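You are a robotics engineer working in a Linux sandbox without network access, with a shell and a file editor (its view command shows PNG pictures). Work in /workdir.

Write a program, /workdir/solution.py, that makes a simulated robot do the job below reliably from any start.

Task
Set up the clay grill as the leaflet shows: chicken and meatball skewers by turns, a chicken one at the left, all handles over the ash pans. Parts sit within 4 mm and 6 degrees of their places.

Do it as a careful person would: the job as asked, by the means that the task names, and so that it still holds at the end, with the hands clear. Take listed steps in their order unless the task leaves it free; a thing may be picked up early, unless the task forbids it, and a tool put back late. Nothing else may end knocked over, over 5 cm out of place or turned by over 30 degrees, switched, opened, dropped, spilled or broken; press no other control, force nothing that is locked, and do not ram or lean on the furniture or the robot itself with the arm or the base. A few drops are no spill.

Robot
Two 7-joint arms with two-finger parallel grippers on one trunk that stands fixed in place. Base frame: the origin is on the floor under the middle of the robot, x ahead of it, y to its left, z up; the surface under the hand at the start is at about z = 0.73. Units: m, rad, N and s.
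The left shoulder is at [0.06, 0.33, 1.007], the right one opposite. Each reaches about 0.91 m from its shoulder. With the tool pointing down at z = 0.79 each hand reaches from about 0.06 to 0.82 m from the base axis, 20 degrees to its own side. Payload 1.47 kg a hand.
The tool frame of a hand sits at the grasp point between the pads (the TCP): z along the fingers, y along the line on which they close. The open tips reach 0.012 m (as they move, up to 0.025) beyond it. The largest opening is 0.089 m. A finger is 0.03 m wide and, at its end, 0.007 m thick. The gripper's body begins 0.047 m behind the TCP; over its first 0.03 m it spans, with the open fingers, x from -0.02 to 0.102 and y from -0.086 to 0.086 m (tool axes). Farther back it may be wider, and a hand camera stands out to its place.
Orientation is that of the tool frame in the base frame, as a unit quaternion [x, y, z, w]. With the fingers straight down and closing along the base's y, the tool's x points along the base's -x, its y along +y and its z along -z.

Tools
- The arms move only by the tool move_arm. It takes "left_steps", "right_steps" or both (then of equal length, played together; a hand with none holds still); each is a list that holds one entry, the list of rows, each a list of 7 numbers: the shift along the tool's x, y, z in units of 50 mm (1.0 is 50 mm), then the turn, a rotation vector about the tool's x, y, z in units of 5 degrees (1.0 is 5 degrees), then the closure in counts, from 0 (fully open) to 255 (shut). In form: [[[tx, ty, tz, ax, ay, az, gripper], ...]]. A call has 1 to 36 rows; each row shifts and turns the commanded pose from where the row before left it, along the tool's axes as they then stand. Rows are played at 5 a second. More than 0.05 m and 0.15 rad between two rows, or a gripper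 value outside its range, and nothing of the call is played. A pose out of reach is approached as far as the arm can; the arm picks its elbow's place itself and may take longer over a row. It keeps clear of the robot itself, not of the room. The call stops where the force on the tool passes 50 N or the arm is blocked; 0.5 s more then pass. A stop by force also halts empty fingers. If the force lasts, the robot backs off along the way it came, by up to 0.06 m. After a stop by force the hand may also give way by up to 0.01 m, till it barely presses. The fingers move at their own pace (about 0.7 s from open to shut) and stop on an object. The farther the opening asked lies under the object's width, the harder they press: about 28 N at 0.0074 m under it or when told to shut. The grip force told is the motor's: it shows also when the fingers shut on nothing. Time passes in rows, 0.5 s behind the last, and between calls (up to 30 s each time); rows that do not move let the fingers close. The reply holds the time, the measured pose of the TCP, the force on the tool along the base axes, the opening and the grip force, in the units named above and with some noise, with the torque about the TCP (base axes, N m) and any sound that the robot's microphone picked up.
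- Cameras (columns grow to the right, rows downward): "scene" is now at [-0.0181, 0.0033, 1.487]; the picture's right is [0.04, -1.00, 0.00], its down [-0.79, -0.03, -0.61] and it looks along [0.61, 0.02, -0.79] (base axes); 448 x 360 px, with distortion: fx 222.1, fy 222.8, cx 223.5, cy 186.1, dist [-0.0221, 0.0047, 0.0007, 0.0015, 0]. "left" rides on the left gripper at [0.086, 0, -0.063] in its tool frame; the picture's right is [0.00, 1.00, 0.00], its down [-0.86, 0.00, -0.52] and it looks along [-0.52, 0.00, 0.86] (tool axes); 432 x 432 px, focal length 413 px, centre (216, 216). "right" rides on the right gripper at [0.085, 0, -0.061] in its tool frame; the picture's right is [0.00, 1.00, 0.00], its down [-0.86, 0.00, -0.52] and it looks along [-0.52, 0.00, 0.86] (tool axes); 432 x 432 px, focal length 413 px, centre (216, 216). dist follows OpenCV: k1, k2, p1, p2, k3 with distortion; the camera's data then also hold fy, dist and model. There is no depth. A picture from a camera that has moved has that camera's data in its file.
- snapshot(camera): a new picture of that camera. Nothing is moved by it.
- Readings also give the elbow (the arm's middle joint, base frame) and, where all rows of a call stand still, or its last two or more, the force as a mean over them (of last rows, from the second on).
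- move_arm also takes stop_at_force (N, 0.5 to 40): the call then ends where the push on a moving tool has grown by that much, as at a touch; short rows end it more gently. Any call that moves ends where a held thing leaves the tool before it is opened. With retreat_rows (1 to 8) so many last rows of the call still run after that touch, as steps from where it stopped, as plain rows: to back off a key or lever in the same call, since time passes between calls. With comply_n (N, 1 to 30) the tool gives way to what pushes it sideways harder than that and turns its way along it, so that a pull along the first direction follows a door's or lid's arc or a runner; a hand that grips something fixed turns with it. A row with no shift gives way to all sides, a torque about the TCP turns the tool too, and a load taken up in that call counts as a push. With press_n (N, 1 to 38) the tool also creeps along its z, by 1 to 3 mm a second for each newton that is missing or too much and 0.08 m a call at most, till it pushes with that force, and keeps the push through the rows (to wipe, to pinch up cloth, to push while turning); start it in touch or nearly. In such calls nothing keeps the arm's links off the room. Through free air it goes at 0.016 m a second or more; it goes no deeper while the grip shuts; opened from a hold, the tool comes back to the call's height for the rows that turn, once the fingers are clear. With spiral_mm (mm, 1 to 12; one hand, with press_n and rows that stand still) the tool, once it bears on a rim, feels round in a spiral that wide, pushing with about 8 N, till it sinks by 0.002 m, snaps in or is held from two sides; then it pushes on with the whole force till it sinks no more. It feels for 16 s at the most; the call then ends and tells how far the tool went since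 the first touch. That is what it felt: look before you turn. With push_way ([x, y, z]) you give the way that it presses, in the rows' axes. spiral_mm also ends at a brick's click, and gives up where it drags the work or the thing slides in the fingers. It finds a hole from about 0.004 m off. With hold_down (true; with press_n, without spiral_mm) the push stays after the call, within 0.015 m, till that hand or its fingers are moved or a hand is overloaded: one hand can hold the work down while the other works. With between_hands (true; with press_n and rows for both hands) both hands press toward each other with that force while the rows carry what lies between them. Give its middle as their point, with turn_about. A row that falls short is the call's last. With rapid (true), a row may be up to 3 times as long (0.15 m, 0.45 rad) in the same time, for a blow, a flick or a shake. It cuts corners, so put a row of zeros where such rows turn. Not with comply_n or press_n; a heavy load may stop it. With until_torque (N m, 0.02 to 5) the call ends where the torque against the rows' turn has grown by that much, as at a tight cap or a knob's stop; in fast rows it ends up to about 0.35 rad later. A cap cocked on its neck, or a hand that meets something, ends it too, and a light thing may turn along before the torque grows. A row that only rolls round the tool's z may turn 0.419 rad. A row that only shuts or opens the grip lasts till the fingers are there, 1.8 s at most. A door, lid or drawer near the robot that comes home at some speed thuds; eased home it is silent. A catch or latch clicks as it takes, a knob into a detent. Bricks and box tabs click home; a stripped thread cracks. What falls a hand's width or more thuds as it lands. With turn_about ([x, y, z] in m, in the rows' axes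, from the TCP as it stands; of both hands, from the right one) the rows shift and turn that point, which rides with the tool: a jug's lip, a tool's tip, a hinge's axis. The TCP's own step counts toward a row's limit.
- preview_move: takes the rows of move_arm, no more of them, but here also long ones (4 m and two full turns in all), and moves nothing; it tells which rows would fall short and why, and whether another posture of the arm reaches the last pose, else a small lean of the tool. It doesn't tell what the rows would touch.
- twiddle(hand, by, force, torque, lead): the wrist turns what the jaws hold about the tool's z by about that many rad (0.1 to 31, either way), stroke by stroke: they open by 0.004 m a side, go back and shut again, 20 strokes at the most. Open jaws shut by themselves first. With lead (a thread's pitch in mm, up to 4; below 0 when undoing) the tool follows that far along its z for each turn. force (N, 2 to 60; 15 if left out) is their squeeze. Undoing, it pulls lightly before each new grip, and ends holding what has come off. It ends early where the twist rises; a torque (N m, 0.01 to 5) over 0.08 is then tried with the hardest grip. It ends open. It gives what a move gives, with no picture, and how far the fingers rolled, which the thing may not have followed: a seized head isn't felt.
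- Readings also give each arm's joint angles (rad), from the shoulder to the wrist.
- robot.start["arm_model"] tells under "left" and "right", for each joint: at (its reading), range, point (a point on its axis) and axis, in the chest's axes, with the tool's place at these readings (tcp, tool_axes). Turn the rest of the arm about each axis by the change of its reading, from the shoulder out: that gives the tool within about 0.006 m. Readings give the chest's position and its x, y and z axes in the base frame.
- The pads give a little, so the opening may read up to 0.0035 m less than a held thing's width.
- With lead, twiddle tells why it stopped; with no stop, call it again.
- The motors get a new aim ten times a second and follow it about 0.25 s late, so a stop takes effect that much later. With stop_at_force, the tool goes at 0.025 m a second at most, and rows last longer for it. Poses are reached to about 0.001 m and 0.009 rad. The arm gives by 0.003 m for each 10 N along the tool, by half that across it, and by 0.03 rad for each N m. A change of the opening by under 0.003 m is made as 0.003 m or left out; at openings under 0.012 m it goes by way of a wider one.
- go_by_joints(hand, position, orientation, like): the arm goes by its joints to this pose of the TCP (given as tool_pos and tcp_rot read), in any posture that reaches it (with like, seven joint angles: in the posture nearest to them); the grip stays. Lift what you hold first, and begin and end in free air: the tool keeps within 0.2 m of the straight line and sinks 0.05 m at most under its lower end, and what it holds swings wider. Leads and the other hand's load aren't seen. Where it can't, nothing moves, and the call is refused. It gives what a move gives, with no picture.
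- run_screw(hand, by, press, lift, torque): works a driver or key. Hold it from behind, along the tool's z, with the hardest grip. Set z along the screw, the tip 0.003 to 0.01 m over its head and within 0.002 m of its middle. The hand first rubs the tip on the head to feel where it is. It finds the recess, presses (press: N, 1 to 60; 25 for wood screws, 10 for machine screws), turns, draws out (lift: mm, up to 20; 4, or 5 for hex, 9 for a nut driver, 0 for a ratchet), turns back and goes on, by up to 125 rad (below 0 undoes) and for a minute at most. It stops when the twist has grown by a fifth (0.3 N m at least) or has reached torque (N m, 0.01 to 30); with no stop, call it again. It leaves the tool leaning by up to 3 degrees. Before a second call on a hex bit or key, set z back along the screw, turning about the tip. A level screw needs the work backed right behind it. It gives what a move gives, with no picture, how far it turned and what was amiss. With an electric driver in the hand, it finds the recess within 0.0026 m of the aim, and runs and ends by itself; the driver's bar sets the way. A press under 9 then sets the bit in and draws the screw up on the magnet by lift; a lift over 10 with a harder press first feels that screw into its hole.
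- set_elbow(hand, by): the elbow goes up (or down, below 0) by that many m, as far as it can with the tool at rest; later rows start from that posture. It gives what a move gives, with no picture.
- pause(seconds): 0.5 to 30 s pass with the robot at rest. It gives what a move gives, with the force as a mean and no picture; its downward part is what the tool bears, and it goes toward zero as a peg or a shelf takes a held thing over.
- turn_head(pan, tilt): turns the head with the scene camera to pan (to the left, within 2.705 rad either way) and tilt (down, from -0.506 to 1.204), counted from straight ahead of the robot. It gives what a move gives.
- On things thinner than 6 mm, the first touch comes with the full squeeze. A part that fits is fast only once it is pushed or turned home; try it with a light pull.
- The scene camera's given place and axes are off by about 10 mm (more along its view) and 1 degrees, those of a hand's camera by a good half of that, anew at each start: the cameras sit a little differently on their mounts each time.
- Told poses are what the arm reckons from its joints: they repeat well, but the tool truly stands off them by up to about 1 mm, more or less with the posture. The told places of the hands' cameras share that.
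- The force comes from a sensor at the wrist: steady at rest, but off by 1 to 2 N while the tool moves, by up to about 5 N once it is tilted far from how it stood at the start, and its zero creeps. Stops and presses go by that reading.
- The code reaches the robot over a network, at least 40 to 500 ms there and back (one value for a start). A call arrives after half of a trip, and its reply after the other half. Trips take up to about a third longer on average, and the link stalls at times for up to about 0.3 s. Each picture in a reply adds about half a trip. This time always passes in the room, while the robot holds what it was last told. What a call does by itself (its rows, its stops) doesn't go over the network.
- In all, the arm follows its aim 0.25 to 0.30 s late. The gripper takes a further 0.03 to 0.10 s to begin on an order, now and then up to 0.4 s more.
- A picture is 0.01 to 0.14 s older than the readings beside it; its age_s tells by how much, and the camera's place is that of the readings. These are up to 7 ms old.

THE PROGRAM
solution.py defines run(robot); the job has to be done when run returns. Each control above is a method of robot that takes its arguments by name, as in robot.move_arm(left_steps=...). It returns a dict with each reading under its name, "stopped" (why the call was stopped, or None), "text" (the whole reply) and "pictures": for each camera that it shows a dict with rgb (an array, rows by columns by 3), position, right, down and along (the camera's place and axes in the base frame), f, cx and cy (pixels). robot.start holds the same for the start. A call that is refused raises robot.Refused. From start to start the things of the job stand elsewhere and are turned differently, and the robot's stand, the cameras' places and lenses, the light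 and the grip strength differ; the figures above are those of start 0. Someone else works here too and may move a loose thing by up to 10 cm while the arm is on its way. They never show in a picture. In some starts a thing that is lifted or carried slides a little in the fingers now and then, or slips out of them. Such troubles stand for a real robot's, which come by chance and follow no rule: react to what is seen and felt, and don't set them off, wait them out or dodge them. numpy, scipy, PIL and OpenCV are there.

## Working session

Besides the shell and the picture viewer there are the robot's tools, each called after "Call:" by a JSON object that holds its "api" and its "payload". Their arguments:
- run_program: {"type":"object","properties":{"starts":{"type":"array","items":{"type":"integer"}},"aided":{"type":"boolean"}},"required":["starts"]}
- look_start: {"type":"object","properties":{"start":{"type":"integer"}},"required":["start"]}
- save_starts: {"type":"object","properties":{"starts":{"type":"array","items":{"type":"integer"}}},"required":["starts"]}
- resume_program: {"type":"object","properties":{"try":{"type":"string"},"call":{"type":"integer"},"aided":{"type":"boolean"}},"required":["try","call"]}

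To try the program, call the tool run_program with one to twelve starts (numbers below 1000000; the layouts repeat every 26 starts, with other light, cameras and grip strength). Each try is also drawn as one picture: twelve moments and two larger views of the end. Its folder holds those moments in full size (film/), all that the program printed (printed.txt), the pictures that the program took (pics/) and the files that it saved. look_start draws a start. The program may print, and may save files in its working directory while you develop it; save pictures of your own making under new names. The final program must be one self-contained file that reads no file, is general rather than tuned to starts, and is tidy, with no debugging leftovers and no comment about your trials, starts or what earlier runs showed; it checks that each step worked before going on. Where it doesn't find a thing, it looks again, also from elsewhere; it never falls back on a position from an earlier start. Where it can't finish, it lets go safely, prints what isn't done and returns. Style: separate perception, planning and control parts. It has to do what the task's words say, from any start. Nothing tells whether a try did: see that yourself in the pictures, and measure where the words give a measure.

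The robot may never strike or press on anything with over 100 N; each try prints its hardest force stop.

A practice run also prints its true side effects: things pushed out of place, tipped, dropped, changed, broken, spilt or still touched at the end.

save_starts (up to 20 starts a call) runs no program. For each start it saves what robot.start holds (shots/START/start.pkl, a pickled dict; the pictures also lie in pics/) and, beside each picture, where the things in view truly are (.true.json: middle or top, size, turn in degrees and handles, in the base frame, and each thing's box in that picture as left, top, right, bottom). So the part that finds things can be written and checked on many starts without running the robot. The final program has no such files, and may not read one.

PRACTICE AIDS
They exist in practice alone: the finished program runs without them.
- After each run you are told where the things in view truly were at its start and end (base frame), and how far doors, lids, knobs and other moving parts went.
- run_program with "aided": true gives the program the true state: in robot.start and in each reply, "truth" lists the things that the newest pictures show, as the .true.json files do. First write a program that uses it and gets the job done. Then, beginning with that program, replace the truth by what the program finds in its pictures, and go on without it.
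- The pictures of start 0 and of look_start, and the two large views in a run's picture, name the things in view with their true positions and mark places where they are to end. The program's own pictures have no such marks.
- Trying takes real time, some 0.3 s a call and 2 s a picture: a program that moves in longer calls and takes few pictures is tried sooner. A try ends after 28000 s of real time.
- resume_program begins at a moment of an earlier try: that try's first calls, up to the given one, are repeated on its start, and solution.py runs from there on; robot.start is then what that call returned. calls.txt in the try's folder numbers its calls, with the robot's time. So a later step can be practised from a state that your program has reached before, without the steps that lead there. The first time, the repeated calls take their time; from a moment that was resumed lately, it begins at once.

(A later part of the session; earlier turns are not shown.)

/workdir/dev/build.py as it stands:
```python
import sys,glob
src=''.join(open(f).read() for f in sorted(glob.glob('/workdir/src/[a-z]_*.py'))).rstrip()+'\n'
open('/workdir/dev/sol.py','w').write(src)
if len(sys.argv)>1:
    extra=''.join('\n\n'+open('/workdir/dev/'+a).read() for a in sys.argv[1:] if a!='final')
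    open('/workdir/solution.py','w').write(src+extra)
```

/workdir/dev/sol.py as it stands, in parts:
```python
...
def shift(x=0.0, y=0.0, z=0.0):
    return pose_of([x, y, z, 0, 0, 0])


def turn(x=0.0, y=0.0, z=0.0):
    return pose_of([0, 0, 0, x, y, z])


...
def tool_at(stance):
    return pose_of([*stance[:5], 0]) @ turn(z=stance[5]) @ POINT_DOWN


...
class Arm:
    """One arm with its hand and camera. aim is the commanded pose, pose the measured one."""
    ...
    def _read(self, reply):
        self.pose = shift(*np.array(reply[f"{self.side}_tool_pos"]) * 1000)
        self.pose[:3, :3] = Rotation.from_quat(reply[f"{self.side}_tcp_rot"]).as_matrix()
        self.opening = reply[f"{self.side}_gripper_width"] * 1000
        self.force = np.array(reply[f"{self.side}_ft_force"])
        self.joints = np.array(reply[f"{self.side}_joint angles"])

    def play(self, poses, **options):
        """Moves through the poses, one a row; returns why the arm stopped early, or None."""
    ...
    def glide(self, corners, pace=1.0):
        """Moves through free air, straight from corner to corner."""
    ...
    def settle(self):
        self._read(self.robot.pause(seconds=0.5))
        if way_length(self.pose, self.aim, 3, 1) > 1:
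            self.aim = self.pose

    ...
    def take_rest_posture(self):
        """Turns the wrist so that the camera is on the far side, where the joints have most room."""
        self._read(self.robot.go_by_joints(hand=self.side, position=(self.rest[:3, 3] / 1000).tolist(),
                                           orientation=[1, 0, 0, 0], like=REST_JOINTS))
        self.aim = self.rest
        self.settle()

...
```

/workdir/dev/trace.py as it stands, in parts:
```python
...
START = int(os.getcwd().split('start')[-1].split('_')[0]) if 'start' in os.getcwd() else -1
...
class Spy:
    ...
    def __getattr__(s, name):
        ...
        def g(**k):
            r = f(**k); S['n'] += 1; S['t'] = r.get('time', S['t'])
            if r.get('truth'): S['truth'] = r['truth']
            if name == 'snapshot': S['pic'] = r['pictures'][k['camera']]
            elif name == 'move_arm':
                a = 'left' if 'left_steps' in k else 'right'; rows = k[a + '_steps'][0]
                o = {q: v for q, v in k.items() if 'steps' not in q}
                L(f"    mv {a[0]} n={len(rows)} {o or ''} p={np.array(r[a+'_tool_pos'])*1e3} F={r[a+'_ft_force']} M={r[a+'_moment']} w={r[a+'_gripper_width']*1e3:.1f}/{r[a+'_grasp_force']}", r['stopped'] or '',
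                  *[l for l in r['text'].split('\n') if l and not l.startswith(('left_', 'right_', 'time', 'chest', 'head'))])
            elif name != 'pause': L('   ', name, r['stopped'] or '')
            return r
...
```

```bash
cd /workdir && sed -n '/INSTALL/,$p' runs/009_start1/log.txt | cut -c1-210
```

```text
[ 58   92.2] INSTALL rear rail wall 160
[ 58   92.2]   plan 0.2s [382.57 137.31 730.     0.     0.   -12.24] ('left', 'direct', 'cost 2.2 w 12 open 28', array([ 382.57,  137.31,  767.52,    0.  ,    0.  , -102.24]), array([654.79,  37.3 , 872.26,   0
[ 59  103.5]     mv l n=8  p=[378.7 104.1 881.4] F=[-0.1, 0.3, -0.1] M=[-0.05, -0.02, -0.01] w=59.9/0.1  left joints allow a turn about the tool's z of: [1.745, -5.061]
[ 61  104.6]   view 17 l [ 378.7   104.1   881.4    -0.26   -0.4  -102.28] aimerr [ 0.26 -0.25 -0.26] J [-0.25 -0.22  0.85  2.46  0.22  0.83 -1.34]
[ 61  104.6]   fit skewer rail v17 match=0.93/280 step=[-0.62  0.4   0.    0.    0.    0.09] at=[382.04 137.84 730.     0.     0.   -12.15]
[ 61  104.6]   plan 0.1s [382.04 137.84 730.     0.     0.   -12.15] ('left', 'direct', 'cost 2.2 w 12 open 28', array([ 382.04,  137.84,  767.52,    0.  ,    0.  , -102.15]), array([654.79,  37.3 , 872.26,   0
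[ 61  104.6]   PICK [ 382.04  137.84  767.52    0.      0.   -102.15]
[ 62  106.3]     mv l n=4  p=[382.7 137.8 807.2] F=[-0.4, 0.0, -0.4] M=[0.0, -0.07, 0.0] w=28.0/0.1  left joints allow a turn about the tool's z of: [1.745, -5.061]
[ 63  108.5]     mv l n=8 {'stop_at_force': 5} p=[382.1 137.6 770.8] F=[-0.2, 0.1, -0.3] M=[-0.02, -0.04, 0.0] w=28.0/0.2  left joints allow a turn about the tool's z of: [2.618, -4.189]
[ 63  108.5]       felt: off goal [ 0.06 -0.24 -0.72] [-0.09 -0.07 -0.19]
[ 64  109.6]     mv l n=2 {'stop_at_force': 5} p=[382.1 137.7 767.9] F=[-0.2, 0.1, -0.1] M=[-0.01, -0.05, 0.01] w=28.0/0.1  left joints allow a turn about the tool's z of: [2.618, -4.189]
[ 64  109.6]       felt: off goal [ 0.11 -0.37 -0.34] [-0.09 -0.07 -0.19]
[ 65  110.8]     mv l n=1  p=[382.  137.8 767.9] F=[-0.3, -0.2, -0.1] M=[0.1, -0.03, 0.04] w=12.0/27.7  left joints allow a turn about the tool's z of: [2.618, -4.189]
[ 66  112.6]     mv l n=6  p=[382.2 137.9 807.9] F=[-0.2, -0.1, -2.1] M=[0.01, -0.03, 0.0] w=12.0/28.3  left joints allow a turn about the tool's z of: [1.745, -5.061]
[ 66  112.6]   PUT [654.79  37.3  834.74   0.     0.    -3.49]
[ 67  117.2]     mv l n=19  p=[654.6  37.2 894.4] F=[-0.2, 0.0, -2.0] M=[-0.01, -0.03, 0.0] w=12.0/27.9  left joints allow a turn about the tool's z of: [2.269, -4.363]
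[ 69  118.3]   view 18 l [654.6   37.1  894.8   -0.13  -0.13 -93.24] aimerr [-0.19 -0.2   0.54] J [ 0.09  0.84  0.63  1.15 -0.47  1.29 -0.95]
[ 69  118.3]   fit skewer rail v18 match=1.00/76 step=[-0.05  0.05  0.06 -0.    0.2  -0.05] at=[654.63  36.99 857.22  -0.33  -0.12  -3.19]
[ 70  119.7]     mv l n=3  p=[654.7  37.3 884.8] F=[-0.1, -0.1, -2.0] M=[0.0, -0.03, 0.0] w=12.0/28.0  left joints allow a turn about the tool's z of: [2.269, -4.363]
[ 71  120.7]     mv l n=2  p=[654.6  37.1 885.2] F=[-0.1, -0.1, -1.9] M=[0.0, -0.01, -0.01] w=12.0/28.2  left joints allow a turn about the tool's z of: [2.269, -4.363]
[ 72  121.8]     mv l n=2  p=[654.6  37.2 884.8] F=[-0.1, 0.0, -2.0] M=[-0.01, -0.02, 0.02] w=12.0/27.8  left joints allow a turn about the tool's z of: [2.269, -4.363]
[ 73  122.8]     mv l n=2  p=[655.6  37.5 884.2] F=[0.0, 0.1, -2.1] M=[-0.03, -0.02, 0.0] w=12.0/28.3  left joints allow a turn about the tool's z of: [2.269, -4.363]
[ 74  123.8]     mv l n=2  p=[654.4  36.9 885.9] F=[-0.1, -0.1, -1.9] M=[0.02, -0.02, 0.0] w=12.0/28.2  left joints allow a turn about the tool's z of: [2.269, -4.363]
[ 74  123.8]       trimmed: off goal [-0.43 -0.3   1.08] [ 0.27 -0.49  0.21]
[ 75  125.4]     mv l n=5 {'stop_at_force': 6} p=[655.3  36.7 882.6] F=[-0.7, 0.0, 0.3] M=[0.03, -0.03, 0.0] w=12.0/27.6 stopped in row 5 (left hand): the force on the tool changed by as much as was asked; the 
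[ 75  125.4]       felt: off goal [ 0.47 -0.5   6.28] [-0.13 -0.56  0.21]
[ 76  126.9]     mv l n=4 {'stop_at_force': 6} p=[653.9  37.3 875.8] F=[0.1, -0.2, -2.1] M=[0.02, -0.03, -0.03] w=12.0/28.2  left joints allow a turn about the tool's z of: [2.269, -4.363]
[ 76  126.9]       felt: off goal [-0.93  0.1  -0.52] [0.38 0.4  0.05]
[ 77  128.5]     mv l n=5 {'stop_at_force': 4} p=[654.6  37.1 872.7] F=[-0.3, 0.1, -0.4] M=[-0.17, -0.04, -0.02] w=12.0/27.5  left joints allow a turn about the tool's z of: [2.269, -4.363]
[ 77  128.5]       felt: off goal [-0.23 -0.1   1.08] [0.06 0.41 0.05]
[ 78  129.5]     mv l n=1  p=[654.4  36.8 871.6] F=[-0.2, -0.1, -0.3] M=[0.0, -0.03, 0.0] w=19.6/0.1  left joints allow a turn about the tool's z of: [2.269, -4.363]
[ 79  130.9]     mv l n=4  p=[654.1  37.  901.4] F=[-0.2, -0.1, -0.3] M=[0.01, -0.05, -0.01] w=19.6/0.1  left joints allow a turn about the tool's z of: [2.269, -4.363]
[ 80  135.2]     mv l n=18  p=[ 481.9   51.1 1025.6] F=[0.0, -0.1, -0.2] M=[0.02, -0.03, -0.01] w=88.8/0.1  left joints allow a turn about the tool's z of: [4.538, -3.142]
[ 82  136.3]   view 19 l [ 482.     50.9  1025.7    -2.96  -47.76   -4.15] aimerr [ 0.58 -0.21  0.78] J [-0.01 -0.34  0.63  2.44 -0.74  0.36  1.22]
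[ 82  136.3]   fit grill v19 match=0.87/1049 step=[ 0.26 -0.2   0.    0.    0.   -0.02] at=[609.12  39.89 729.74   0.     0.    -3.51]
[ 82  136.3]   fit skewer rail v19 match=0.99/474 step=[ 0.02  0.13  0.21 -0.05 -0.93  0.15] at=[655.24  37.18 834.96  -0.08  -0.92  -3.36]
[ 82  136.3]   CHECK skewer rail 0.99 [ 0.02  0.13  0.21 -0.05 -0.93  0.15]
[ 82  136.3] INSTALL front rail wall 247
[ 82  136.3]   plan 0.2s [470.39  -9.49 730.     0.     0.    -9.4 ] ('left', 'direct', 'cost 3.4 w 12 open 28', array([466.74,  -8.89, 767.26,  -1.31,  -7.89, -99.4 ]), array([563.21,  42.7 , 872.26,   0.  ,  
[ 83  141.0]     mv l n=18  p=[447.1 -39.  881.6] F=[-0.2, 0.0, -0.5] M=[-0.01, -0.04, -0.01] w=59.9/0.0  left joints allow a turn about the tool's z of: [2.793, -3.84]
[ 85  142.1]   view 20 l [447.1  -38.7  881.5   -1.27  -7.62 -99.38] aimerr [-1.45  0.72  0.8 ] J [ 0.2   0.29  0.62  2.02 -0.34  0.81 -0.71]
[ 85  142.1]   fit skewer rail v20 match=0.88/370 step=[-0.54  0.6   0.    0.    0.    0.18] at=[469.96  -8.82 730.     0.     0.    -9.22]
[ 85  142.1]   plan 0.1s [469.96  -8.82 730.     0.     0.    -9.22] ('left', 'direct', 'cost 3.4 w 12 open 28', array([466.31,  -8.23, 767.26,  -1.28,  -7.9 , -99.22]), array([563.21,  42.7 , 872.26,   0.  ,  
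[ 85  142.1]   PICK [466.31  -8.23 767.26  -1.28  -7.9  -99.22]
[ 86  144.0]     mv l n=4  p=[464.8  -6.9 807.3] F=[-0.1, -0.2, -0.3] M=[0.01, -0.03, 0.0] w=28.0/0.1  left joints allow a turn about the tool's z of: [2.793, -4.712]
[ 87  146.2]     mv l n=8 {'stop_at_force': 5} p=[464.7  -7.4 771.4] F=[-0.3, -0.1, -0.3] M=[0.0, -0.06, 0.0] w=28.0/0.1  left joints allow a turn about the tool's z of: [2.793, -4.712]
[ 87  146.2]       felt: off goal [-1.61  0.83  0.14] [ 0.21  0.5  -0.2 ]
[ 88  147.4]     mv l n=3 {'stop_at_force': 5} p=[467.   -8.  768.1] F=[-0.2, -0.1, -0.4] M=[0.0, -0.05, 0.0] w=28.0/0.1  left joints allow a turn about the tool's z of: [2.793, -4.712]
[ 88  147.4]       felt: off goal [-0.92  1.05  0.98] [ 0.04  0.35 -0.21]
[ 89  148.7]     mv l n=1  p=[467.   -7.8 767.9] F=[-0.3, -0.1, -0.2] M=[0.0, -0.05, 0.0] w=0.0/22.8  left joints allow a turn about the tool's z of: [2.793, -4.712]
[ 90  149.7]     mv l n=1  p=[466.9  -7.8 767.9] F=[-0.2, 0.0, -0.3] M=[-0.02, -0.04, -0.01] w=28.0/0.0  left joints allow a turn about the tool's z of: [2.793, -4.712]
[ 91  150.9]     mv l n=3  p=[464.6  -7.6 807.9] F=[-0.1, -0.2, -0.6] M=[0.0, -0.03, -0.01] w=28.0/0.1  left joints allow a turn about the tool's z of: [2.793, -4.712]
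[ 91  150.9] PRINT skewer rail: the fingers did not get hold of it
[ 91  150.9]   SEEK skewer rail
[ 92  156.0]     mv l n=22  p=[ 420.5   -4.  1038.2] F=[0.0, 0.1, -0.5] M=[-0.01, -0.03, -0.02] w=88.8/0.1  left joints allow a turn about the tool's z of: [4.189, -2.793]
[ 94  157.1]   view 21 l [ 420.6    -4.   1038.8     0.07  -30.76   -0.46] aimerr [0.32 0.04 1.2 ] J [ 0.18 -0.26  0.66  2.2  -0.32  0.81  1.02]
[ 94  157.1]   fit skewer rail v21 match=0.88/425 step=[  0.19 -10.68   0.     0.     0.    -0.9 ] at=[385.33 -28.55 730.     0.     0.   -10.9 ]
[ 94  157.1]   fit skewer rail v21 match=0.69/472 step=[ 2.08  9.16  0.    0.    0.   -0.9 ] at=[393.64  14.66 730.     0.     0.   -10.9 ]
[ 94  157.1]   fit skewer rail v21 match=0.88/425 step=[ 1.93 13.99  0.    0.    0.   -0.9 ] at=[385.33 -28.56 730.     0.     0.   -10.9 ]
[ 94  157.1]   fit skewer rail v21 match=0.80/372 step=[ 0.02 -5.81  0.    0.    0.   -0.87] at=[377.01 -71.73 730.     0.     0.   -10.87]
[ 94  157.1]   plan 0.1s [385.33 -28.55 730.     0.     0.   -10.9 ] ('left', 'direct', 'cost 2.0 w 12 open 28', array([ 385.33,  -28.55,  767.52,    0.  ,    0.  , -100.9 ]), array([563.21,  42.7 , 872.26,   0
[ 95  162.5]     mv l n=19  p=[381.3 -61.  882.1] F=[0.0, -0.3, -0.3] M=[0.03, 0.0, 0.0] w=59.6/0.1  left joints allow a turn about the tool's z of: [2.793, -3.84]
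[ 97  163.6]   view 22 l [ 381.1   -61.    882.      0.04    0.07 -101.02] aimerr [-0.87  0.59  0.34] J [ 0.25  0.27  0.67  2.02 -0.21  0.92 -0.73]
[ 97  163.6]   fit skewer rail v22 match=0.92/278 step=[-0.81 -0.02  0.    0.    0.   -0.03] at=[384.53 -28.41 730.     0.     0.   -10.93]
[ 97  163.6]   plan 0.1s [384.53 -28.41 730.     0.     0.   -10.93] ('left', 'direct', 'cost 2.0 w 12 open 28', array([ 384.53,  -28.41,  767.52,    0.  ,    0.  , -100.93]), array([563.21,  42.7 , 872.26,   0
[ 97  163.6]   PICK [ 384.53  -28.41  767.52    0.      0.   -100.93]
[ 98  165.3]     mv l n=4  p=[382.8 -27.9 807.7] F=[-0.2, -0.1, -0.2] M=[-0.01, -0.04, 0.0] w=27.7/0.1  left joints allow a turn about the tool's z of: [2.793, -4.014]
[ 99  167.5]     mv l n=8 {'stop_at_force': 5} p=[382.7 -27.3 772.3] F=[-0.1, -0.4, -0.3] M=[0.04, -0.01, -0.01] w=27.7/0.1  left joints allow a turn about the tool's z of: [2.793, -4.712]
[ 99  167.5]       felt: off goal [-1.83  1.11  0.78] [ 0.1   0.23 -0.1 ]
[100  168.7]     mv l n=3 {'stop_at_force': 5} p=[384.7 -28.3 767.3] F=[-0.2, -0.3, -0.4] M=[0.03, -0.04, 0.0] w=27.7/0.1  left joints allow a turn about the tool's z of: [2.793, -4.712]
[100  168.7]       felt: off goal [-1.67  1.23  0.56] [ 0.19  0.31 -0.1 ]
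[101  170.0]     mv l n=1  p=[384.6 -28.4 767.4] F=[-0.3, -0.3, -0.3] M=[-0.13, -0.04, 0.01] w=12.0/28.2  left joints allow a turn about the tool's z of: [2.793, -4.712]
[102  171.8]     mv l n=6  p=[383.5 -27.9 807.8] F=[-0.3, -0.4, -2.1] M=[0.04, -0.04, -0.01] w=12.0/27.9  left joints allow a turn about the tool's z of: [2.793, -4.014]
[102  171.8]   PUT [563.21  42.7  834.74   0.     0.    -3.51]
[103  175.7]     mv l n=16  p=[562.8  43.1 894.2] F=[-0.2, -0.2, -2.0] M=[0.02, -0.04, -0.01] w=12.0/27.7  left joints allow a turn about the tool's z of: [2.443, -4.189]
[105  176.8]   view 23 l [562.8   43.1  894.4    0.12   0.07 -93.69] aimerr [-0.41  0.4   0.14] J [ 0.1   0.48  0.5   1.67 -0.26  1.06 -0.95]
[105  176.8]   fit skewer rail v23 match=0.99/76 step=[ 0.1   0.08 -0.16  0.01  0.27 -0.06] at=[562.67  42.97 857.04  -0.15   0.08  -3.64]
[106  178.2]     mv l n=3  p=[562.9  43.2 884.3] F=[-0.2, -0.3, -2.0] M=[0.02, -0.05, -0.01] w=12.0/28.5  left joints allow a turn about the tool's z of: [2.443, -4.189]
[107  179.2]     mv l n=2  p=[563.6  42.8 885.1] F=[-0.2, 0.0, -2.2] M=[-0.03, -0.04, -0.02] w=12.0/28.0  left joints allow a turn about the tool's z of: [2.443, -4.189]
[108  180.3]     mv l n=2  p=[563.1  42.8 884.8] F=[-0.1, -0.4, -2.1] M=[0.03, -0.03, -0.02] w=12.0/28.1  left joints allow a turn about the tool's z of: [2.443, -4.189]
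[109  181.3]     mv l n=2  p=[562.7  42.9 884.2] F=[-0.2, -0.4, -2.1] M=[0.03, -0.04, -0.01] w=12.0/27.7  left joints allow a turn about the tool's z of: [2.443, -4.363]
[110  182.3]     mv l n=2  p=[563.1  42.7 884.2] F=[-0.2, -0.3, -2.1] M=[0.04, -0.04, 0.0] w=12.0/27.8  left joints allow a turn about the tool's z of: [2.443, -4.189]
[110  182.3]       trimmed: off goal [-0.19 -0.03 -0.4 ] [0.22 0.16 0.16]
[111  183.9]     mv l n=5 {'stop_at_force': 6} p=[563.6  42.1 878. ] F=[-0.8, -0.4, 2.2] M=[-0.39, -0.05, -0.02] w=12.0/28.0  left joints allow a turn about the tool's z of: [2.443, -4.712]
[111  183.9]       felt: off goal [ 0.31 -0.63  1.9 ] [-0.59  0.02  0.08]
[112  185.4]     mv l n=5 {'stop_at_force': 4} p=[563.6  42.1 878. ] F=[-0.4, 0.2, 0.5] M=[-0.26, -0.03, -0.03] w=12.0/27.8 stopped in row 4 (left hand): the force on the tool changed by as much as was asked; t
[112  185.4]       felt: off goal [ 0.31 -0.63  6.6 ] [-0.43  0.01  0.08]
[113  186.4]     mv l n=1  p=[563.3  42.4 877.6] F=[-0.2, -0.3, -0.1] M=[0.04, -0.03, 0.0] w=19.6/0.0  left joints allow a turn about the tool's z of: [2.443, -4.712]
[114  187.8]     mv l n=4  p=[563.4  41.7 908.1] F=[-0.3, -0.2, -0.5] M=[0.01, -0.05, -0.02] w=19.6/0.0  left joints allow a turn about the tool's z of: [2.443, -4.189]
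[115  192.1]     mv l n=18  p=[ 481.    49.6 1024.1] F=[-0.2, -0.5, -0.5] M=[0.04, -0.07, 0.04] w=88.5/0.2  left joints allow a turn about the tool's z of: [4.538, -3.142]
[117  193.2]   view 24 l [ 481.1    49.3  1024.     -2.24  -48.01   -3.79] aimerr [-0.57 -1.64 -0.92] J [ 0.06 -0.32  0.58  2.43 -0.82  0.39  1.29]
[117  193.2]   fit grill v24 match=0.87/955 step=[-0.22 -0.22  0.    0.    0.   -0.01] at=[608.89  39.68 729.74   0.     0.    -3.52]
[117  193.2]   fit skewer rail v24 match=0.89/415 step=[-0.02 -1.23  5.17 -1.7   1.58  0.13] at=[562.56  40.98 839.92  -1.65   1.63  -3.39]
[117  193.2]   CHECK skewer rail 0.89 [-0.02 -1.23  5.17 -1.7   1.58  0.13]
[117  193.2] INSTALL chicken skewer in notch 1 wall 353
[117  193.2]   plan 0.1s [628.97 380.   738.     0.     0.     2.85] ('left', 'direct', 'cost 1.0 w 10 open 26', array([530.99, 375.13, 768.77,   0.5 ,  -9.99,   2.85]), array([517.74, 155.5 , 871.51,  -0.61,  
[118  196.6]     mv l n=12  p=[606.5 382.3 853.1] F=[-0.1, -0.5, -0.5] M=[0.06, -0.05, 0.0] w=60.5/0.1  left joints allow a turn about the tool's z of: [3.665, -3.84]
[120  197.7]   view 25 l [606.5  382.2  853.1    1.35 -10.2    2.97] aimerr [-0.47  0.51  2.82] J [ 0.01  0.3  -0.1   2.07  0.04  0.6  -0.07]
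[120  197.7]   fit chicken skewer v25 match=0.97/274 step=[0.66 0.24 0.   0.   0.   0.21] at=[629.61 380.32 738.     0.     0.     3.06]
[120  197.7]   plan 0.1s [629.61 380.32 738.     0.     0.     3.06] ('left', 'direct', 'cost 1.1 w 10 open 26', array([531.65, 375.09, 768.77,   0.53,  -9.99,   3.06]), array([517.74, 155.5 , 871.51,  -0.61,  
[120  197.7]   PICK [531.65 375.09 768.77   0.53  -9.99   3.06]
[121  199.6]     mv l n=5  p=[531.2 376.1 811.6] F=[-0.4, -0.2, -0.3] M=[0.02, -0.08, 0.0] w=26.3/0.1  left joints allow a turn about the tool's z of: [3.142, -3.84]
[122  201.8]     mv l n=8 {'stop_at_force': 5} p=[530.3 376.2 775.9] F=[-0.3, -0.3, -0.4] M=[0.04, -0.07, 0.0] w=26.3/0.0  left joints allow a turn about the tool's z of: [3.84, -3.84]
[122  201.8]       felt: off goal [-1.35  1.11  3.13] [ 0.77  0.04 -0.  ]
[123  203.0]     mv l n=3  p=[531.2 376.1 812.1] F=[-0.3, -0.7, -0.5] M=[0.09, -0.06, 0.01] w=26.3/0.1  left joints allow a turn about the tool's z of: [3.142, -3.84]
[123  203.0] PRINT chicken skewer: the fingers met something on the way down
[123  203.0]   SEEK chicken skewer
[124  205.3]     mv l n=8  p=[ 485.3  378.9 1040.9] F=[-0.2, -0.5, -0.3] M=[0.07, -0.06, 0.03] w=88.5/0.0  left joints allow a turn about the tool's z of: [3.665, -4.014]
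[126  206.4]   view 26 l [ 485.5   378.9  1040.5     0.77  -31.26    0.05] aimerr [0. 0. 0.] J [-0.01 -0.55 -0.11  2.54 -0.01  0.6  -0.12]
[126  206.4]   fit chicken skewer v26 match=0.57/281 step=[-3.56 -3.73  0.    0.    0.    3.06] at=[ 630.56  384.73  738.     -0.     -0.   -176.94]
[126  206.4]   fit chicken skewer v26 match=1.00/269 step=[ 2.12 -0.59  0.    0.    0.    3.05] at=[629.12 380.41 738.     0.     0.     3.05]
[126  206.4]   fit chicken skewer v26 match=0.63/283 step=[-0.87 -3.09  0.    0.    0.    1.22] at=[ 600.87  384.09  738.     -0.     -0.   -178.78]
[126  206.4]   fit chicken skewer v26 match=0.38/270 step=[-1.04  4.87  0.    0.    0.    0.96] at=[598.96 385.87 738.     0.     0.     0.96]
[126  206.4]   plan 0.1s [629.12 380.41 738.     0.     0.     3.05] ('left', 'direct', 'cost 1.0 w 10 open 26', array([531.16, 375.19, 768.77,   0.53,  -9.99,   3.05]), array([517.74, 155.5 , 871.51,  -0.61,  
[127  209.5]     mv l n=8  p=[608.2 381.2 849.9] F=[-0.3, -0.4, -0.3] M=[0.06, -0.06, 0.01] w=60.5/0.0  left joints allow a turn about the tool's z of: [3.665, -3.84]
[129  210.6]   view 27 l [607.9  381.2  850.3    0.25 -10.18   2.97] aimerr [ 0.78 -0.83  0.02] J [ 0.01  0.3  -0.11  2.06  0.08  0.6  -0.1 ]
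[129  210.6]   fit chicken skewer v27 match=0.97/274 step=[ 0.61 -0.12  0.    0.    0.    0.03] at=[629.74 380.33 738.     0.     0.     3.09]
[129  210.6]   plan 0.1s [629.74 380.33 738.     0.     0.     3.09] ('left', 'direct', 'cost 1.2 w 10 open 26', array([531.78, 375.05, 768.77,   0.54,  -9.99,   3.09]), array([517.74, 155.5 , 871.51,  -0.61,  
[129  210.6]   PICK [531.78 375.05 768.77   0.54  -9.99   3.09]
[130  212.5]     mv l n=5  p=[532.5 373.9 809.1] F=[-0.3, -0.5, -0.1] M=[0.06, -0.05, 0.01] w=26.3/0.2  left joints allow a turn about the tool's z of: [3.142, -3.84]
[131  214.7]     mv l n=8 {'stop_at_force': 5} p=[532.6 374.7 773.3] F=[-0.4, -0.5, -0.2] M=[0.05, -0.07, 0.01] w=26.3/0.0  left joints allow a turn about the tool's z of: [3.84, -3.84]
[131  214.7]       felt: off goal [ 0.82 -0.35  0.53] [-0.26  0.12 -0.12]
[132  215.9]     mv l n=3 {'stop_at_force': 5} p=[531.4 374.4 769.4] F=[-0.3, -0.6, -0.3] M=[0.07, -0.06, 0.01] w=26.3/0.0  left joints allow a turn about the tool's z of: [3.84, -3.84]
[132  215.9]       felt: off goal [ 0.44 -1.    1.17] [-0.26  0.01 -0.12]
[133  217.2]     mv l n=1  p=[531.3 374.4 769.4] F=[-0.2, -0.5, -0.3] M=[0.06, -0.05, 0.01] w=9.2/28.0  left joints allow a turn about the tool's z of: [3.84, -3.84]
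[134  219.0]     mv l n=6  p=[533.3 374.4 809.7] F=[-0.3, -0.7, -0.5] M=[0.08, -0.03, 0.01] w=9.2/28.5  left joints allow a turn about the tool's z of: [3.142, -3.84]
[134  219.0]   PUT [615.65 149.47 840.74   0.     0.    -3.52]
[135  223.6]     mv l n=19  p=[517.9 154.7 903. ] F=[-0.4, -0.6, -0.6] M=[0.06, -0.05, 0.02] w=9.2/28.4  left joints allow a turn about the tool's z of: [3.316, -2.618]
[137  224.7]   view 28 l [517.9  154.7  903.1   -0.96 -10.3   -3.72] aimerr [ 0.16 -0.8   1.59] J [ 0.23  0.04  0.15  2.24 -0.09  0.69  0.38]
[137  224.7]   fit chicken skewer v28 match=0.89/116 step=[-2.09  0.1   2.51  0.05 -0.72 -0.13] at=[614.16 148.36 868.87  -0.25   0.39  -3.61]
[138  226.1]     mv l n=3  p=[519.2 155.  888.3] F=[-0.1, -0.2, -0.7] M=[0.01, 0.0, 0.01] w=9.2/28.0  left joints allow a turn about the tool's z of: [3.491, -2.618]
[139  227.1]     mv l n=2  p=[519.  155.1 885.7] F=[-0.3, -0.3, -0.7] M=[0.02, -0.03, 0.01] w=9.2/28.0  left joints allow a turn about the tool's z of: [3.491, -2.618]
[140  228.1]     mv l n=2  p=[519.1 155.2 885.8] F=[-0.2, -0.2, -0.8] M=[0.01, -0.02, 0.0] w=9.2/27.5  left joints allow a turn about the tool's z of: [3.491, -2.618]
[141  229.2]     mv l n=2  p=[519.1 155.6 886.7] F=[-0.2, -0.6, -0.7] M=[0.07, -0.02, 0.01] w=9.2/28.1  left joints allow a turn about the tool's z of: [3.491, -2.618]
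[142  230.2]     mv l n=2  p=[519.1 155.7 886.5] F=[-0.2, -0.6, -0.7] M=[0.07, -0.01, 0.02] w=9.2/27.7  left joints allow a turn about the tool's z of: [3.491, -2.618]
[142  230.2]       trimmed: off goal [-0.04  0.18  0.17] [-0.25 -0.18  0.41]
[143  231.6]     mv l n=4 {'stop_at_force': 6} p=[519.  155.9 878.3] F=[-0.2, -0.3, -0.8] M=[0.03, 0.0, 0.01] w=9.2/27.7  left joints allow a turn about the tool's z of: [3.491, -2.618]
[143  231.6]       felt: off goal [-0.14  0.38 -0.03] [-0.14 -0.18  0.42]
[144  233.2]     mv l n=5 {'stop_at_force': 4} p=[519.6 155.4 873.3] F=[-0.3, -0.3, -0.7] M=[0.03, -0.03, 0.01] w=9.2/28.4  left joints allow a turn about the tool's z of: [3.491, -2.618]
[144  233.2]       felt: off goal [ 0.46 -0.12 -0.33] [-0.14 -0.18  0.42]
[145  234.3]     mv l n=1  p=[519.7 155.4 873.5] F=[-0.2, -0.3, -0.5] M=[0.04, -0.05, 0.01] w=17.1/0.0  left joints allow a turn about the tool's z of: [3.491, -2.618]
[146  235.7]     mv l n=4  p=[519.2 155.5 904.2] F=[-0.3, -0.4, -0.4] M=[0.04, -0.06, 0.01] w=17.1/0.1  left joints allow a turn about the tool's z of: [3.316, -2.618]
[147  237.9]     mv l n=8  p=[ 481.7   50.9 1025.6] F=[-0.3, -0.5, -0.5] M=[0.05, -0.08, 0.06] w=88.5/0.1  left joints allow a turn about the tool's z of: [4.538, -3.142]
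[149  239.0]   view 29 l [ 481.7    51.1  1025.3    -2.93  -47.96   -3.18] aimerr [0.25 0.33 0.38] J [ 0.13 -0.31  0.51  2.43 -0.85  0.39  1.31]
[149  239.0]   fit grill v29 match=0.89/876 step=[-0.15  0.28  0.    0.    0.    0.06] at=[608.76  39.97 729.74   0.     0.    -3.46]
[149  239.0]   fit chicken skewer v29 match=0.75/183 step=[ 1.84  0.27 -0.58  0.58  0.34  0.36] at=[617.2  150.11 840.08   0.59   0.32  -3.1 ]
[149  239.0]   CHECK chicken skewer 0.75 [ 1.84  0.27 -0.58  0.58  0.34  0.36]
[149  239.0] INSTALL meatball skewer in notch 2 wall 457
[149  239.0]   plan 0.1s [ 641.59 -275.58  738.      0.      0.      3.82] ('right', 'direct', 'cost 1.2 w 10 open 26', array([ 543.71, -282.12,  768.77,    0.67,   -9.98,    3.82]), array([514.82, 111.77, 871.
[150  242.5]     mv l n=12  p=[ 378.9  420.5 1039.7] F=[-0.1, -0.4, -0.6] M=[0.06, -0.05, 0.01] w=88.5/0.0  left joints allow a turn about the tool's z of: [4.189, -4.712]
[151  246.7]     mv r n=14  p=[ 478.6   46.2 1042.2] F=[2.8, 1.0, -0.4] M=[-0.18, 0.21, -0.11] w=88.8/0.0  right joints allow a turn about the tool's z of: [1.396, -4.538]
[153  247.8]   view 30 r [ 478.5    46.3  1042.2    -2.43  -47.88   -3.14] aimerr [-1.15 -0.83  0.2 ] J [-0.11 -0.03  1.03  2.07 -0.97  0.81  1.58]
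[153  247.8]   fit grill v30 match=0.86/809 step=[ 0.47 -0.82  0.    0.    0.   -0.08] at=[609.17  39.13 729.74   0.     0.    -3.54]
[154  251.9]     mv r n=12  p=[ 627.4 -275.9  864.7] F=[0.7, 0.2, 0.1] M=[-0.04, 0.11, 0.0] w=59.9/0.0  right joints allow a turn about the tool's z of: [3.142, -3.665]
[156  253.0]   view 31 r [ 627.4  -275.8   864.6     0.68  -10.19    4.08] aimerr [-0.66  0.72 -0.44] J [-0.41  0.39  0.54  1.96 -0.32  0.69  0.24]
[156  253.0]   fit meatball skewer v31 match=1.00/274 step=[0.29 0.38 0.   0.   0.   0.41] at=[ 641.85 -275.08  738.      0.      0.      4.23]
[156  253.0]   plan 0.1s [ 641.85 -275.08  738.      0.      0.      4.23] ('right', 'direct', 'cost 1.2 w 10 open 26', array([ 544.02, -282.32,  768.77,    0.74,   -9.97,    4.23]), array([515.34, 111.06, 871.
[156  253.0]   PICK [ 544.02 -282.32  768.77    0.74   -9.97    4.23]
[157  254.9]     mv r n=5  p=[ 543.1 -282.   809. ] F=[0.8, 0.4, -0.2] M=[-0.07, 0.12, -0.01] w=26.0/0.1  right joints allow a turn about the tool's z of: [3.142, -3.84]
[158  257.1]     mv r n=8 {'stop_at_force': 5} p=[ 543.6 -281.9  773.1] F=[0.7, 0.4, 0.2] M=[-0.07, 0.1, 0.0] w=26.0/0.1  right joints allow a turn about the tool's z of: [3.84, -3.84]
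[158  257.1]       felt: off goal [-0.42  0.42  0.33] [-0.05 -0.11  0.37]
[159  258.3]     mv r n=3 {'stop_at_force': 5} p=[ 543.5 -281.8  768.7] F=[1.0, 0.1, 0.0] M=[-0.03, 0.13, 0.0] w=26.0/0.0  right joints allow a turn about the tool's z of: [3.84, -3.84]
[159  258.3]       felt: off goal [-0.95  0.93  0.27] [-0.05 -0.11  0.37]
[160  259.6]     mv r n=1  p=[ 543.5 -281.8  768.7] F=[0.9, 0.1, 0.0] M=[-0.02, 0.12, -0.01] w=9.5/28.4  right joints allow a turn about the tool's z of: [3.84, -3.84]
[161  261.4]     mv r n=6  p=[ 543.3 -282.   809.4] F=[0.8, 0.4, -0.7] M=[-0.08, 0.13, -0.02] w=9.2/27.4  right joints allow a turn about the tool's z of: [3.142, -3.84]
[161  261.4]   PUT [613.25 105.   840.74   0.     0.    -3.54]
[162  267.0]     mv r n=24  p=[513.1 111.9 901.4] F=[0.6, 0.4, -0.2] M=[-0.07, 0.12, -0.01] w=9.2/27.9  right joints allow a turn about the tool's z of: [2.094, -4.538]
[164  268.1]   view 32 r [512.9  112.3  902.1   -0.48 -10.34  -3.38] aimerr [-2.44  1.24  0.59] J [ 0.27  0.65  0.73  1.52 -0.64  1.08  1.23]
[164  268.1]   fit meatball skewer v32 match=0.88/115 step=[-1.03  0.06  2.04  0.03 -0.66 -0.07] at=[610.2  106.72 868.65   0.16   0.3   -3.29]
[165  269.5]     mv r n=3  p=[514.  112.  886.1] F=[0.7, 0.3, -0.5] M=[-0.06, 0.13, -0.01] w=9.2/27.9  right joints allow a turn about the tool's z of: [1.92, -4.538]
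[166  270.6]     mv r n=2  p=[515.9 111.3 886.2] F=[0.7, 0.2, -0.5] M=[-0.05, 0.12, -0.01] w=9.2/28.3  right joints allow a turn about the tool's z of: [1.92, -4.538]
[167  271.6]     mv r n=2  p=[515.7 110.6 885.9] F=[0.8, 0.4, -0.4] M=[-0.07, 0.14, -0.01] w=9.2/28.4  right joints allow a turn about the tool's z of: [1.92, -4.538]
[168  272.6]     mv r n=2  p=[515.8 111.8 885.8] F=[1.1, 0.3, -0.5] M=[-0.06, 0.18, -0.01] w=9.2/27.8  right joints allow a turn about the tool's z of: [1.92, -4.538]
[169  273.6]     mv r n=2  p=[515.8 110.8 885.6] F=[0.8, 0.3, -0.8] M=[-0.06, 0.13, -0.01] w=9.2/28.1  right joints allow a turn about the tool's z of: [1.92, -4.538]
[169  273.6]       trimmed: off goal [-0.01 -0.3  -0.07] [ 0.27 -0.26 -0.39]
[170  275.1]     mv r n=4 {'stop_at_force': 6} p=[515.3 110.4 876.6] F=[0.9, 0.4, -0.4] M=[-0.07, 0.15, -0.01] w=9.2/28.1  right joints allow a turn about the tool's z of: [1.92, -4.538]
[170  275.1]       felt: off goal [-0.51 -0.7  -1.07] [ 0.15 -0.26 -0.29]
[171  277.5]     mv r n=5 {'stop_at_force': 4} p=[515.7 110.7 873.4] F=[0.6, 0.9, 2.6] M=[-0.06, -0.02, 0.02] w=9.2/28.0  right joints allow a turn about the tool's z of: [1.92, -4.538]
[171  277.5]       felt: off goal [-0.11 -0.4   0.43] [ 0.26 -0.37 -0.27]
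[172  279.4]     mv r n=1  p=[514.9 109.7 872.6] F=[0.8, 0.3, -0.1] M=[-0.05, 0.11, -0.01] w=17.1/0.0  right joints allow a turn about the tool's z of: [1.92, -4.538]
[173  280.8]     mv r n=4  p=[515.4 110.4 902.5] F=[0.8, 0.5, -0.2] M=[-0.08, 0.11, -0.01] w=17.1/0.1  right joints allow a turn about the tool's z of: [1.92, -4.538]
[174  283.0]     mv r n=8  p=[ 479.    44.9 1041.8] F=[2.7, 0.7, -0.7] M=[-0.15, 0.17, -0.09] w=88.8/0.1  right joints allow a turn about the tool's z of: [1.396, -4.538]
[176  284.1]   view 33 r [ 479.1    45.2  1041.6    -3.13  -47.83   -3.55] aimerr [-0.98 -1.26 -0.4 ] J [ 0.26 -0.01  0.67  2.07 -0.98  0.83  1.59]
[176  284.1]   fit grill v33 match=0.84/828 step=[ 0.21 -0.01  0.    0.    0.    0.03] at=[609.38  39.1  729.74   0.     0.    -3.52]
[176  284.1]   fit meatball skewer v33 match=1.00/190 step=[ 1.6  -0.27 -0.64  1.05  0.47 -0.07] at=[614.94 104.79 839.99   1.06   0.44  -3.59]
[176  284.1]   CHECK meatball skewer 1.00 [ 1.6  -0.27 -0.64  1.05  0.47 -0.07]
[177  287.9]     mv r n=14  p=[ 376.5 -420.8 1039.3] F=[0.5, 0.2, -0.4] M=[-0.02, 0.07, -0.01] w=88.8/0.1  right joints allow a turn about the tool's z of: [4.712, -4.189]
```

```bash
cd /workdir/dev && python3 - <<'EOF'
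s=open('trace.py').read()
s=s.replace("if l and not l.startswith(('left_', 'right_', 'time', 'chest', 'head'))])","if l and not l.startswith(('left_', 'right_', 'time', 'chest', 'head', 'left joints', 'right joints', 'stopped in row'))])")
s=s.replace("r['stopped'] or '',\n","('STOP ' + r['stopped'].replace('the force on the tool changed by as much as was asked', 'touch')[8:]) if r['stopped'] else '',\n")
s=s.replace("n={len(rows)} {o or ''}","n={len(rows)} {' '.join(f'{q[:4]}{v}' for q, v in o.items())}")
open('trace.py','w').write(s)
EOF
cat > x2.py <<'EOF'
def _run(robot):
    arm = Arm(robot, 'left', [])
    arm.take_rest_posture()
    out = []
    T = tool_at([560, 50, 900, 0, 0, -93]) if START == 0 else tool_at([620, 130, 900, 0, -10, -3])
    arm.glide([T]); arm.settle()
    def rec(tag, pic=False):
        r = robot._r.pause(seconds=0.5) if tag[0] != 'q' else None
        if r: arm._read(r)
        out.append((tag, arm.aim.copy(), arm.pose.copy(), arm.joints.copy()))
    for i in range(3): arm.play([T]); rec('same')
    for i in range(16): arm.play([shift(z=-0.25 * (i + 1)) @ T]); rec('qdown')
    rec('rest')
    for i in range(16): arm.play([shift(z=-4 + 0.25 * (i + 1)) @ T]); rec('qup')
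    rec('rest')
    for i in range(10): arm.play([shift(x=0.3 * (i + 1)) @ T]); rec('qx')
    for i in range(10): arm.play([shift(x=3) @ T @ turn(z=0.1 * (i + 1))]); rec('qyaw')
    for i in range(10): arm.play([shift(x=3) @ T @ turn(z=1) @ turn(y=0.1 * (i + 1))]); rec('qpitch')
    for i in range(8): arm.play([shift(z=3 * (i + 1)) @ T]); rec('qbig')
    pickle.dump(out, open('q.pkl', 'wb'))
EOF
python3 build.py trace.py x2.py; (top -b -d 20 -n 4 -w 150 | grep -A8 PID > /tmp/top.txt &) 
```

```text
(no output)
```

Call:
{"api": "run_program", "payload": {"starts": [0,1], "aided": true}}

```text
start 0: the program ran to its end; ended at 81 s after 82 calls; force stops 0; side effects: none; picture: runs/010_start0/film.png
truly, at the start (base frame, m): clay grill middle [0.624, 0.066, 0.787], turned -92.0 degrees; ash pan middle [0.572, 0.506, 0.742], turned -111.0 degrees; fire grate middle [0.763, 0.502, 0.74], turned -96.0 degrees; charcoal stick middle [0.754, 0.285, 0.744], turned -94.0 degrees; charcoal stick middle [0.782, 0.4, 0.744], turned -93.0 degrees; skewer rail middle [0.419, 0.172, 0.741], turned -107.0 degrees; ash pan middle [0.568, -0.422, 0.742], turned -95.0 degrees; fire grate middle [0.786, -0.372, 0.74], turned -77.0 degrees; charcoal stick middle [0.754, -0.199, 0.744], turned -63.0 degrees; charcoal stick middle [0.888, -0.212, 0.744], turned -105.0 degrees; skewer rail middle [0.478, -0.121, 0.741], turned -91.0 degrees; chicken skewer middle [0.614, 0.376, 0.748], turned -90.0 degrees; meatball skewer middle [0.605, -0.152, 0.748], turned -85.0 degrees; chicken skewer middle [0.614, 0.322, 0.748], turned -90.0 degrees; meatball skewer middle [0.61, -0.205, 0.748], turned -85.0 degrees; chicken skewer middle [0.614, 0.268, 0.748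], turned -90.0 degrees
truly, at the end (base frame, m): clay grill middle [0.624, 0.066, 0.787], turned -92.0 degrees; ash pan middle [0.572, 0.506, 0.742], turned -111.0 degrees; fire grate middle [0.763, 0.502, 0.74], turned -96.0 degrees; charcoal stick middle [0.754, 0.285, 0.744], turned -94.0 degrees; charcoal stick middle [0.782, 0.4, 0.744], turned -93.0 degrees; skewer rail middle [0.419, 0.172, 0.741], turned -107.0 degrees; ash pan middle [0.568, -0.422, 0.742], turned -95.0 degrees; fire grate middle [0.786, -0.372, 0.74], turned -77.0 degrees; charcoal stick middle [0.754, -0.199, 0.744], turned -63.0 degrees; charcoal stick middle [0.888, -0.212, 0.744], turned -105.0 degrees; skewer rail middle [0.478, -0.121, 0.741], turned -91.0 degrees; chicken skewer middle [0.614, 0.376, 0.748], turned -90.0 degrees; meatball skewer middle [0.605, -0.152, 0.748], turned -85.0 degrees; chicken skewer middle [0.614, 0.322, 0.748], turned -90.0 degrees; meatball skewer middle [0.61, -0.205, 0.748], turned -85.0 degrees; chicken skewer middle [0.614, 0.268, 0.748], turned -90.0 degrees
sim 81s calls 77 views 0 wall 111s

start 1: the program ran to its end; ended at 75 s after 82 calls; force stops 0; side effects: none; picture: runs/010_start1/film.png
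truly, at the start (base frame, m): clay grill middle [0.609, 0.04, 0.787], turned -94.0 degrees; ash pan middle [0.487, 0.495, 0.742], turned -99.0 degrees; fire grate middle [0.768, 0.505, 0.74], turned -67.0 degrees; charcoal stick middle [0.77, 0.313, 0.744], turned -99.0 degrees; charcoal stick middle [0.775, 0.371, 0.744], turned -84.0 degrees; skewer rail middle [0.382, 0.138, 0.741], turned -102.0 degrees; ash pan middle [0.503, -0.394, 0.742], turned -80.0 degrees; fire grate middle [0.808, -0.374, 0.74], turned -68.0 degrees; charcoal stick middle [0.765, -0.084, 0.744], turned -104.0 degrees; charcoal stick middle [0.842, -0.187, 0.744], turned -113.0 degrees; charcoal stick middle [0.767, -0.238, 0.744], turned -95.0 degrees; skewer rail middle [0.47, -0.009, 0.741], turned -99.0 degrees; chicken skewer middle [0.615, 0.379, 0.748], turned -87.0 degrees; meatball skewer middle [0.62, -0.168, 0.748], turned -86.0 degrees; chicken skewer middle [0.617, 0.326, 0.748], turned -87.0 degrees; meatball skewer middle [0.624, -0.222, 0.748], turned -86.0 degrees
truly, at the end (base frame, m): clay grill middle [0.609, 0.04, 0.787], turned -94.0 degrees; ash pan middle [0.487, 0.495, 0.742], turned -99.0 degrees; fire grate middle [0.768, 0.505, 0.74], turned -67.0 degrees; charcoal stick middle [0.77, 0.313, 0.744], turned -99.0 degrees; charcoal stick middle [0.775, 0.371, 0.744], turned -84.0 degrees; skewer rail middle [0.382, 0.138, 0.741], turned -102.0 degrees; ash pan middle [0.503, -0.394, 0.742], turned -80.0 degrees; fire grate middle [0.808, -0.374, 0.74], turned -68.0 degrees; charcoal stick middle [0.765, -0.084, 0.744], turned -104.0 degrees; charcoal stick middle [0.842, -0.187, 0.744], turned -113.0 degrees; charcoal stick middle [0.767, -0.238, 0.744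], turned -95.0 degrees; skewer rail middle [0.47, -0.009, 0.741], turned -99.0 degrees; chicken skewer middle [0.615, 0.379, 0.748], turned -87.0 degrees; meatball skewer middle [0.62, -0.168, 0.748], turned -86.0 degrees; chicken skewer middle [0.617, 0.326, 0.748], turned -87.0 degrees; meatball skewer middle [0.624, -0.222, 0.748], turned -86.0 degrees
sim 75s calls 77 views 0 wall 103s
```

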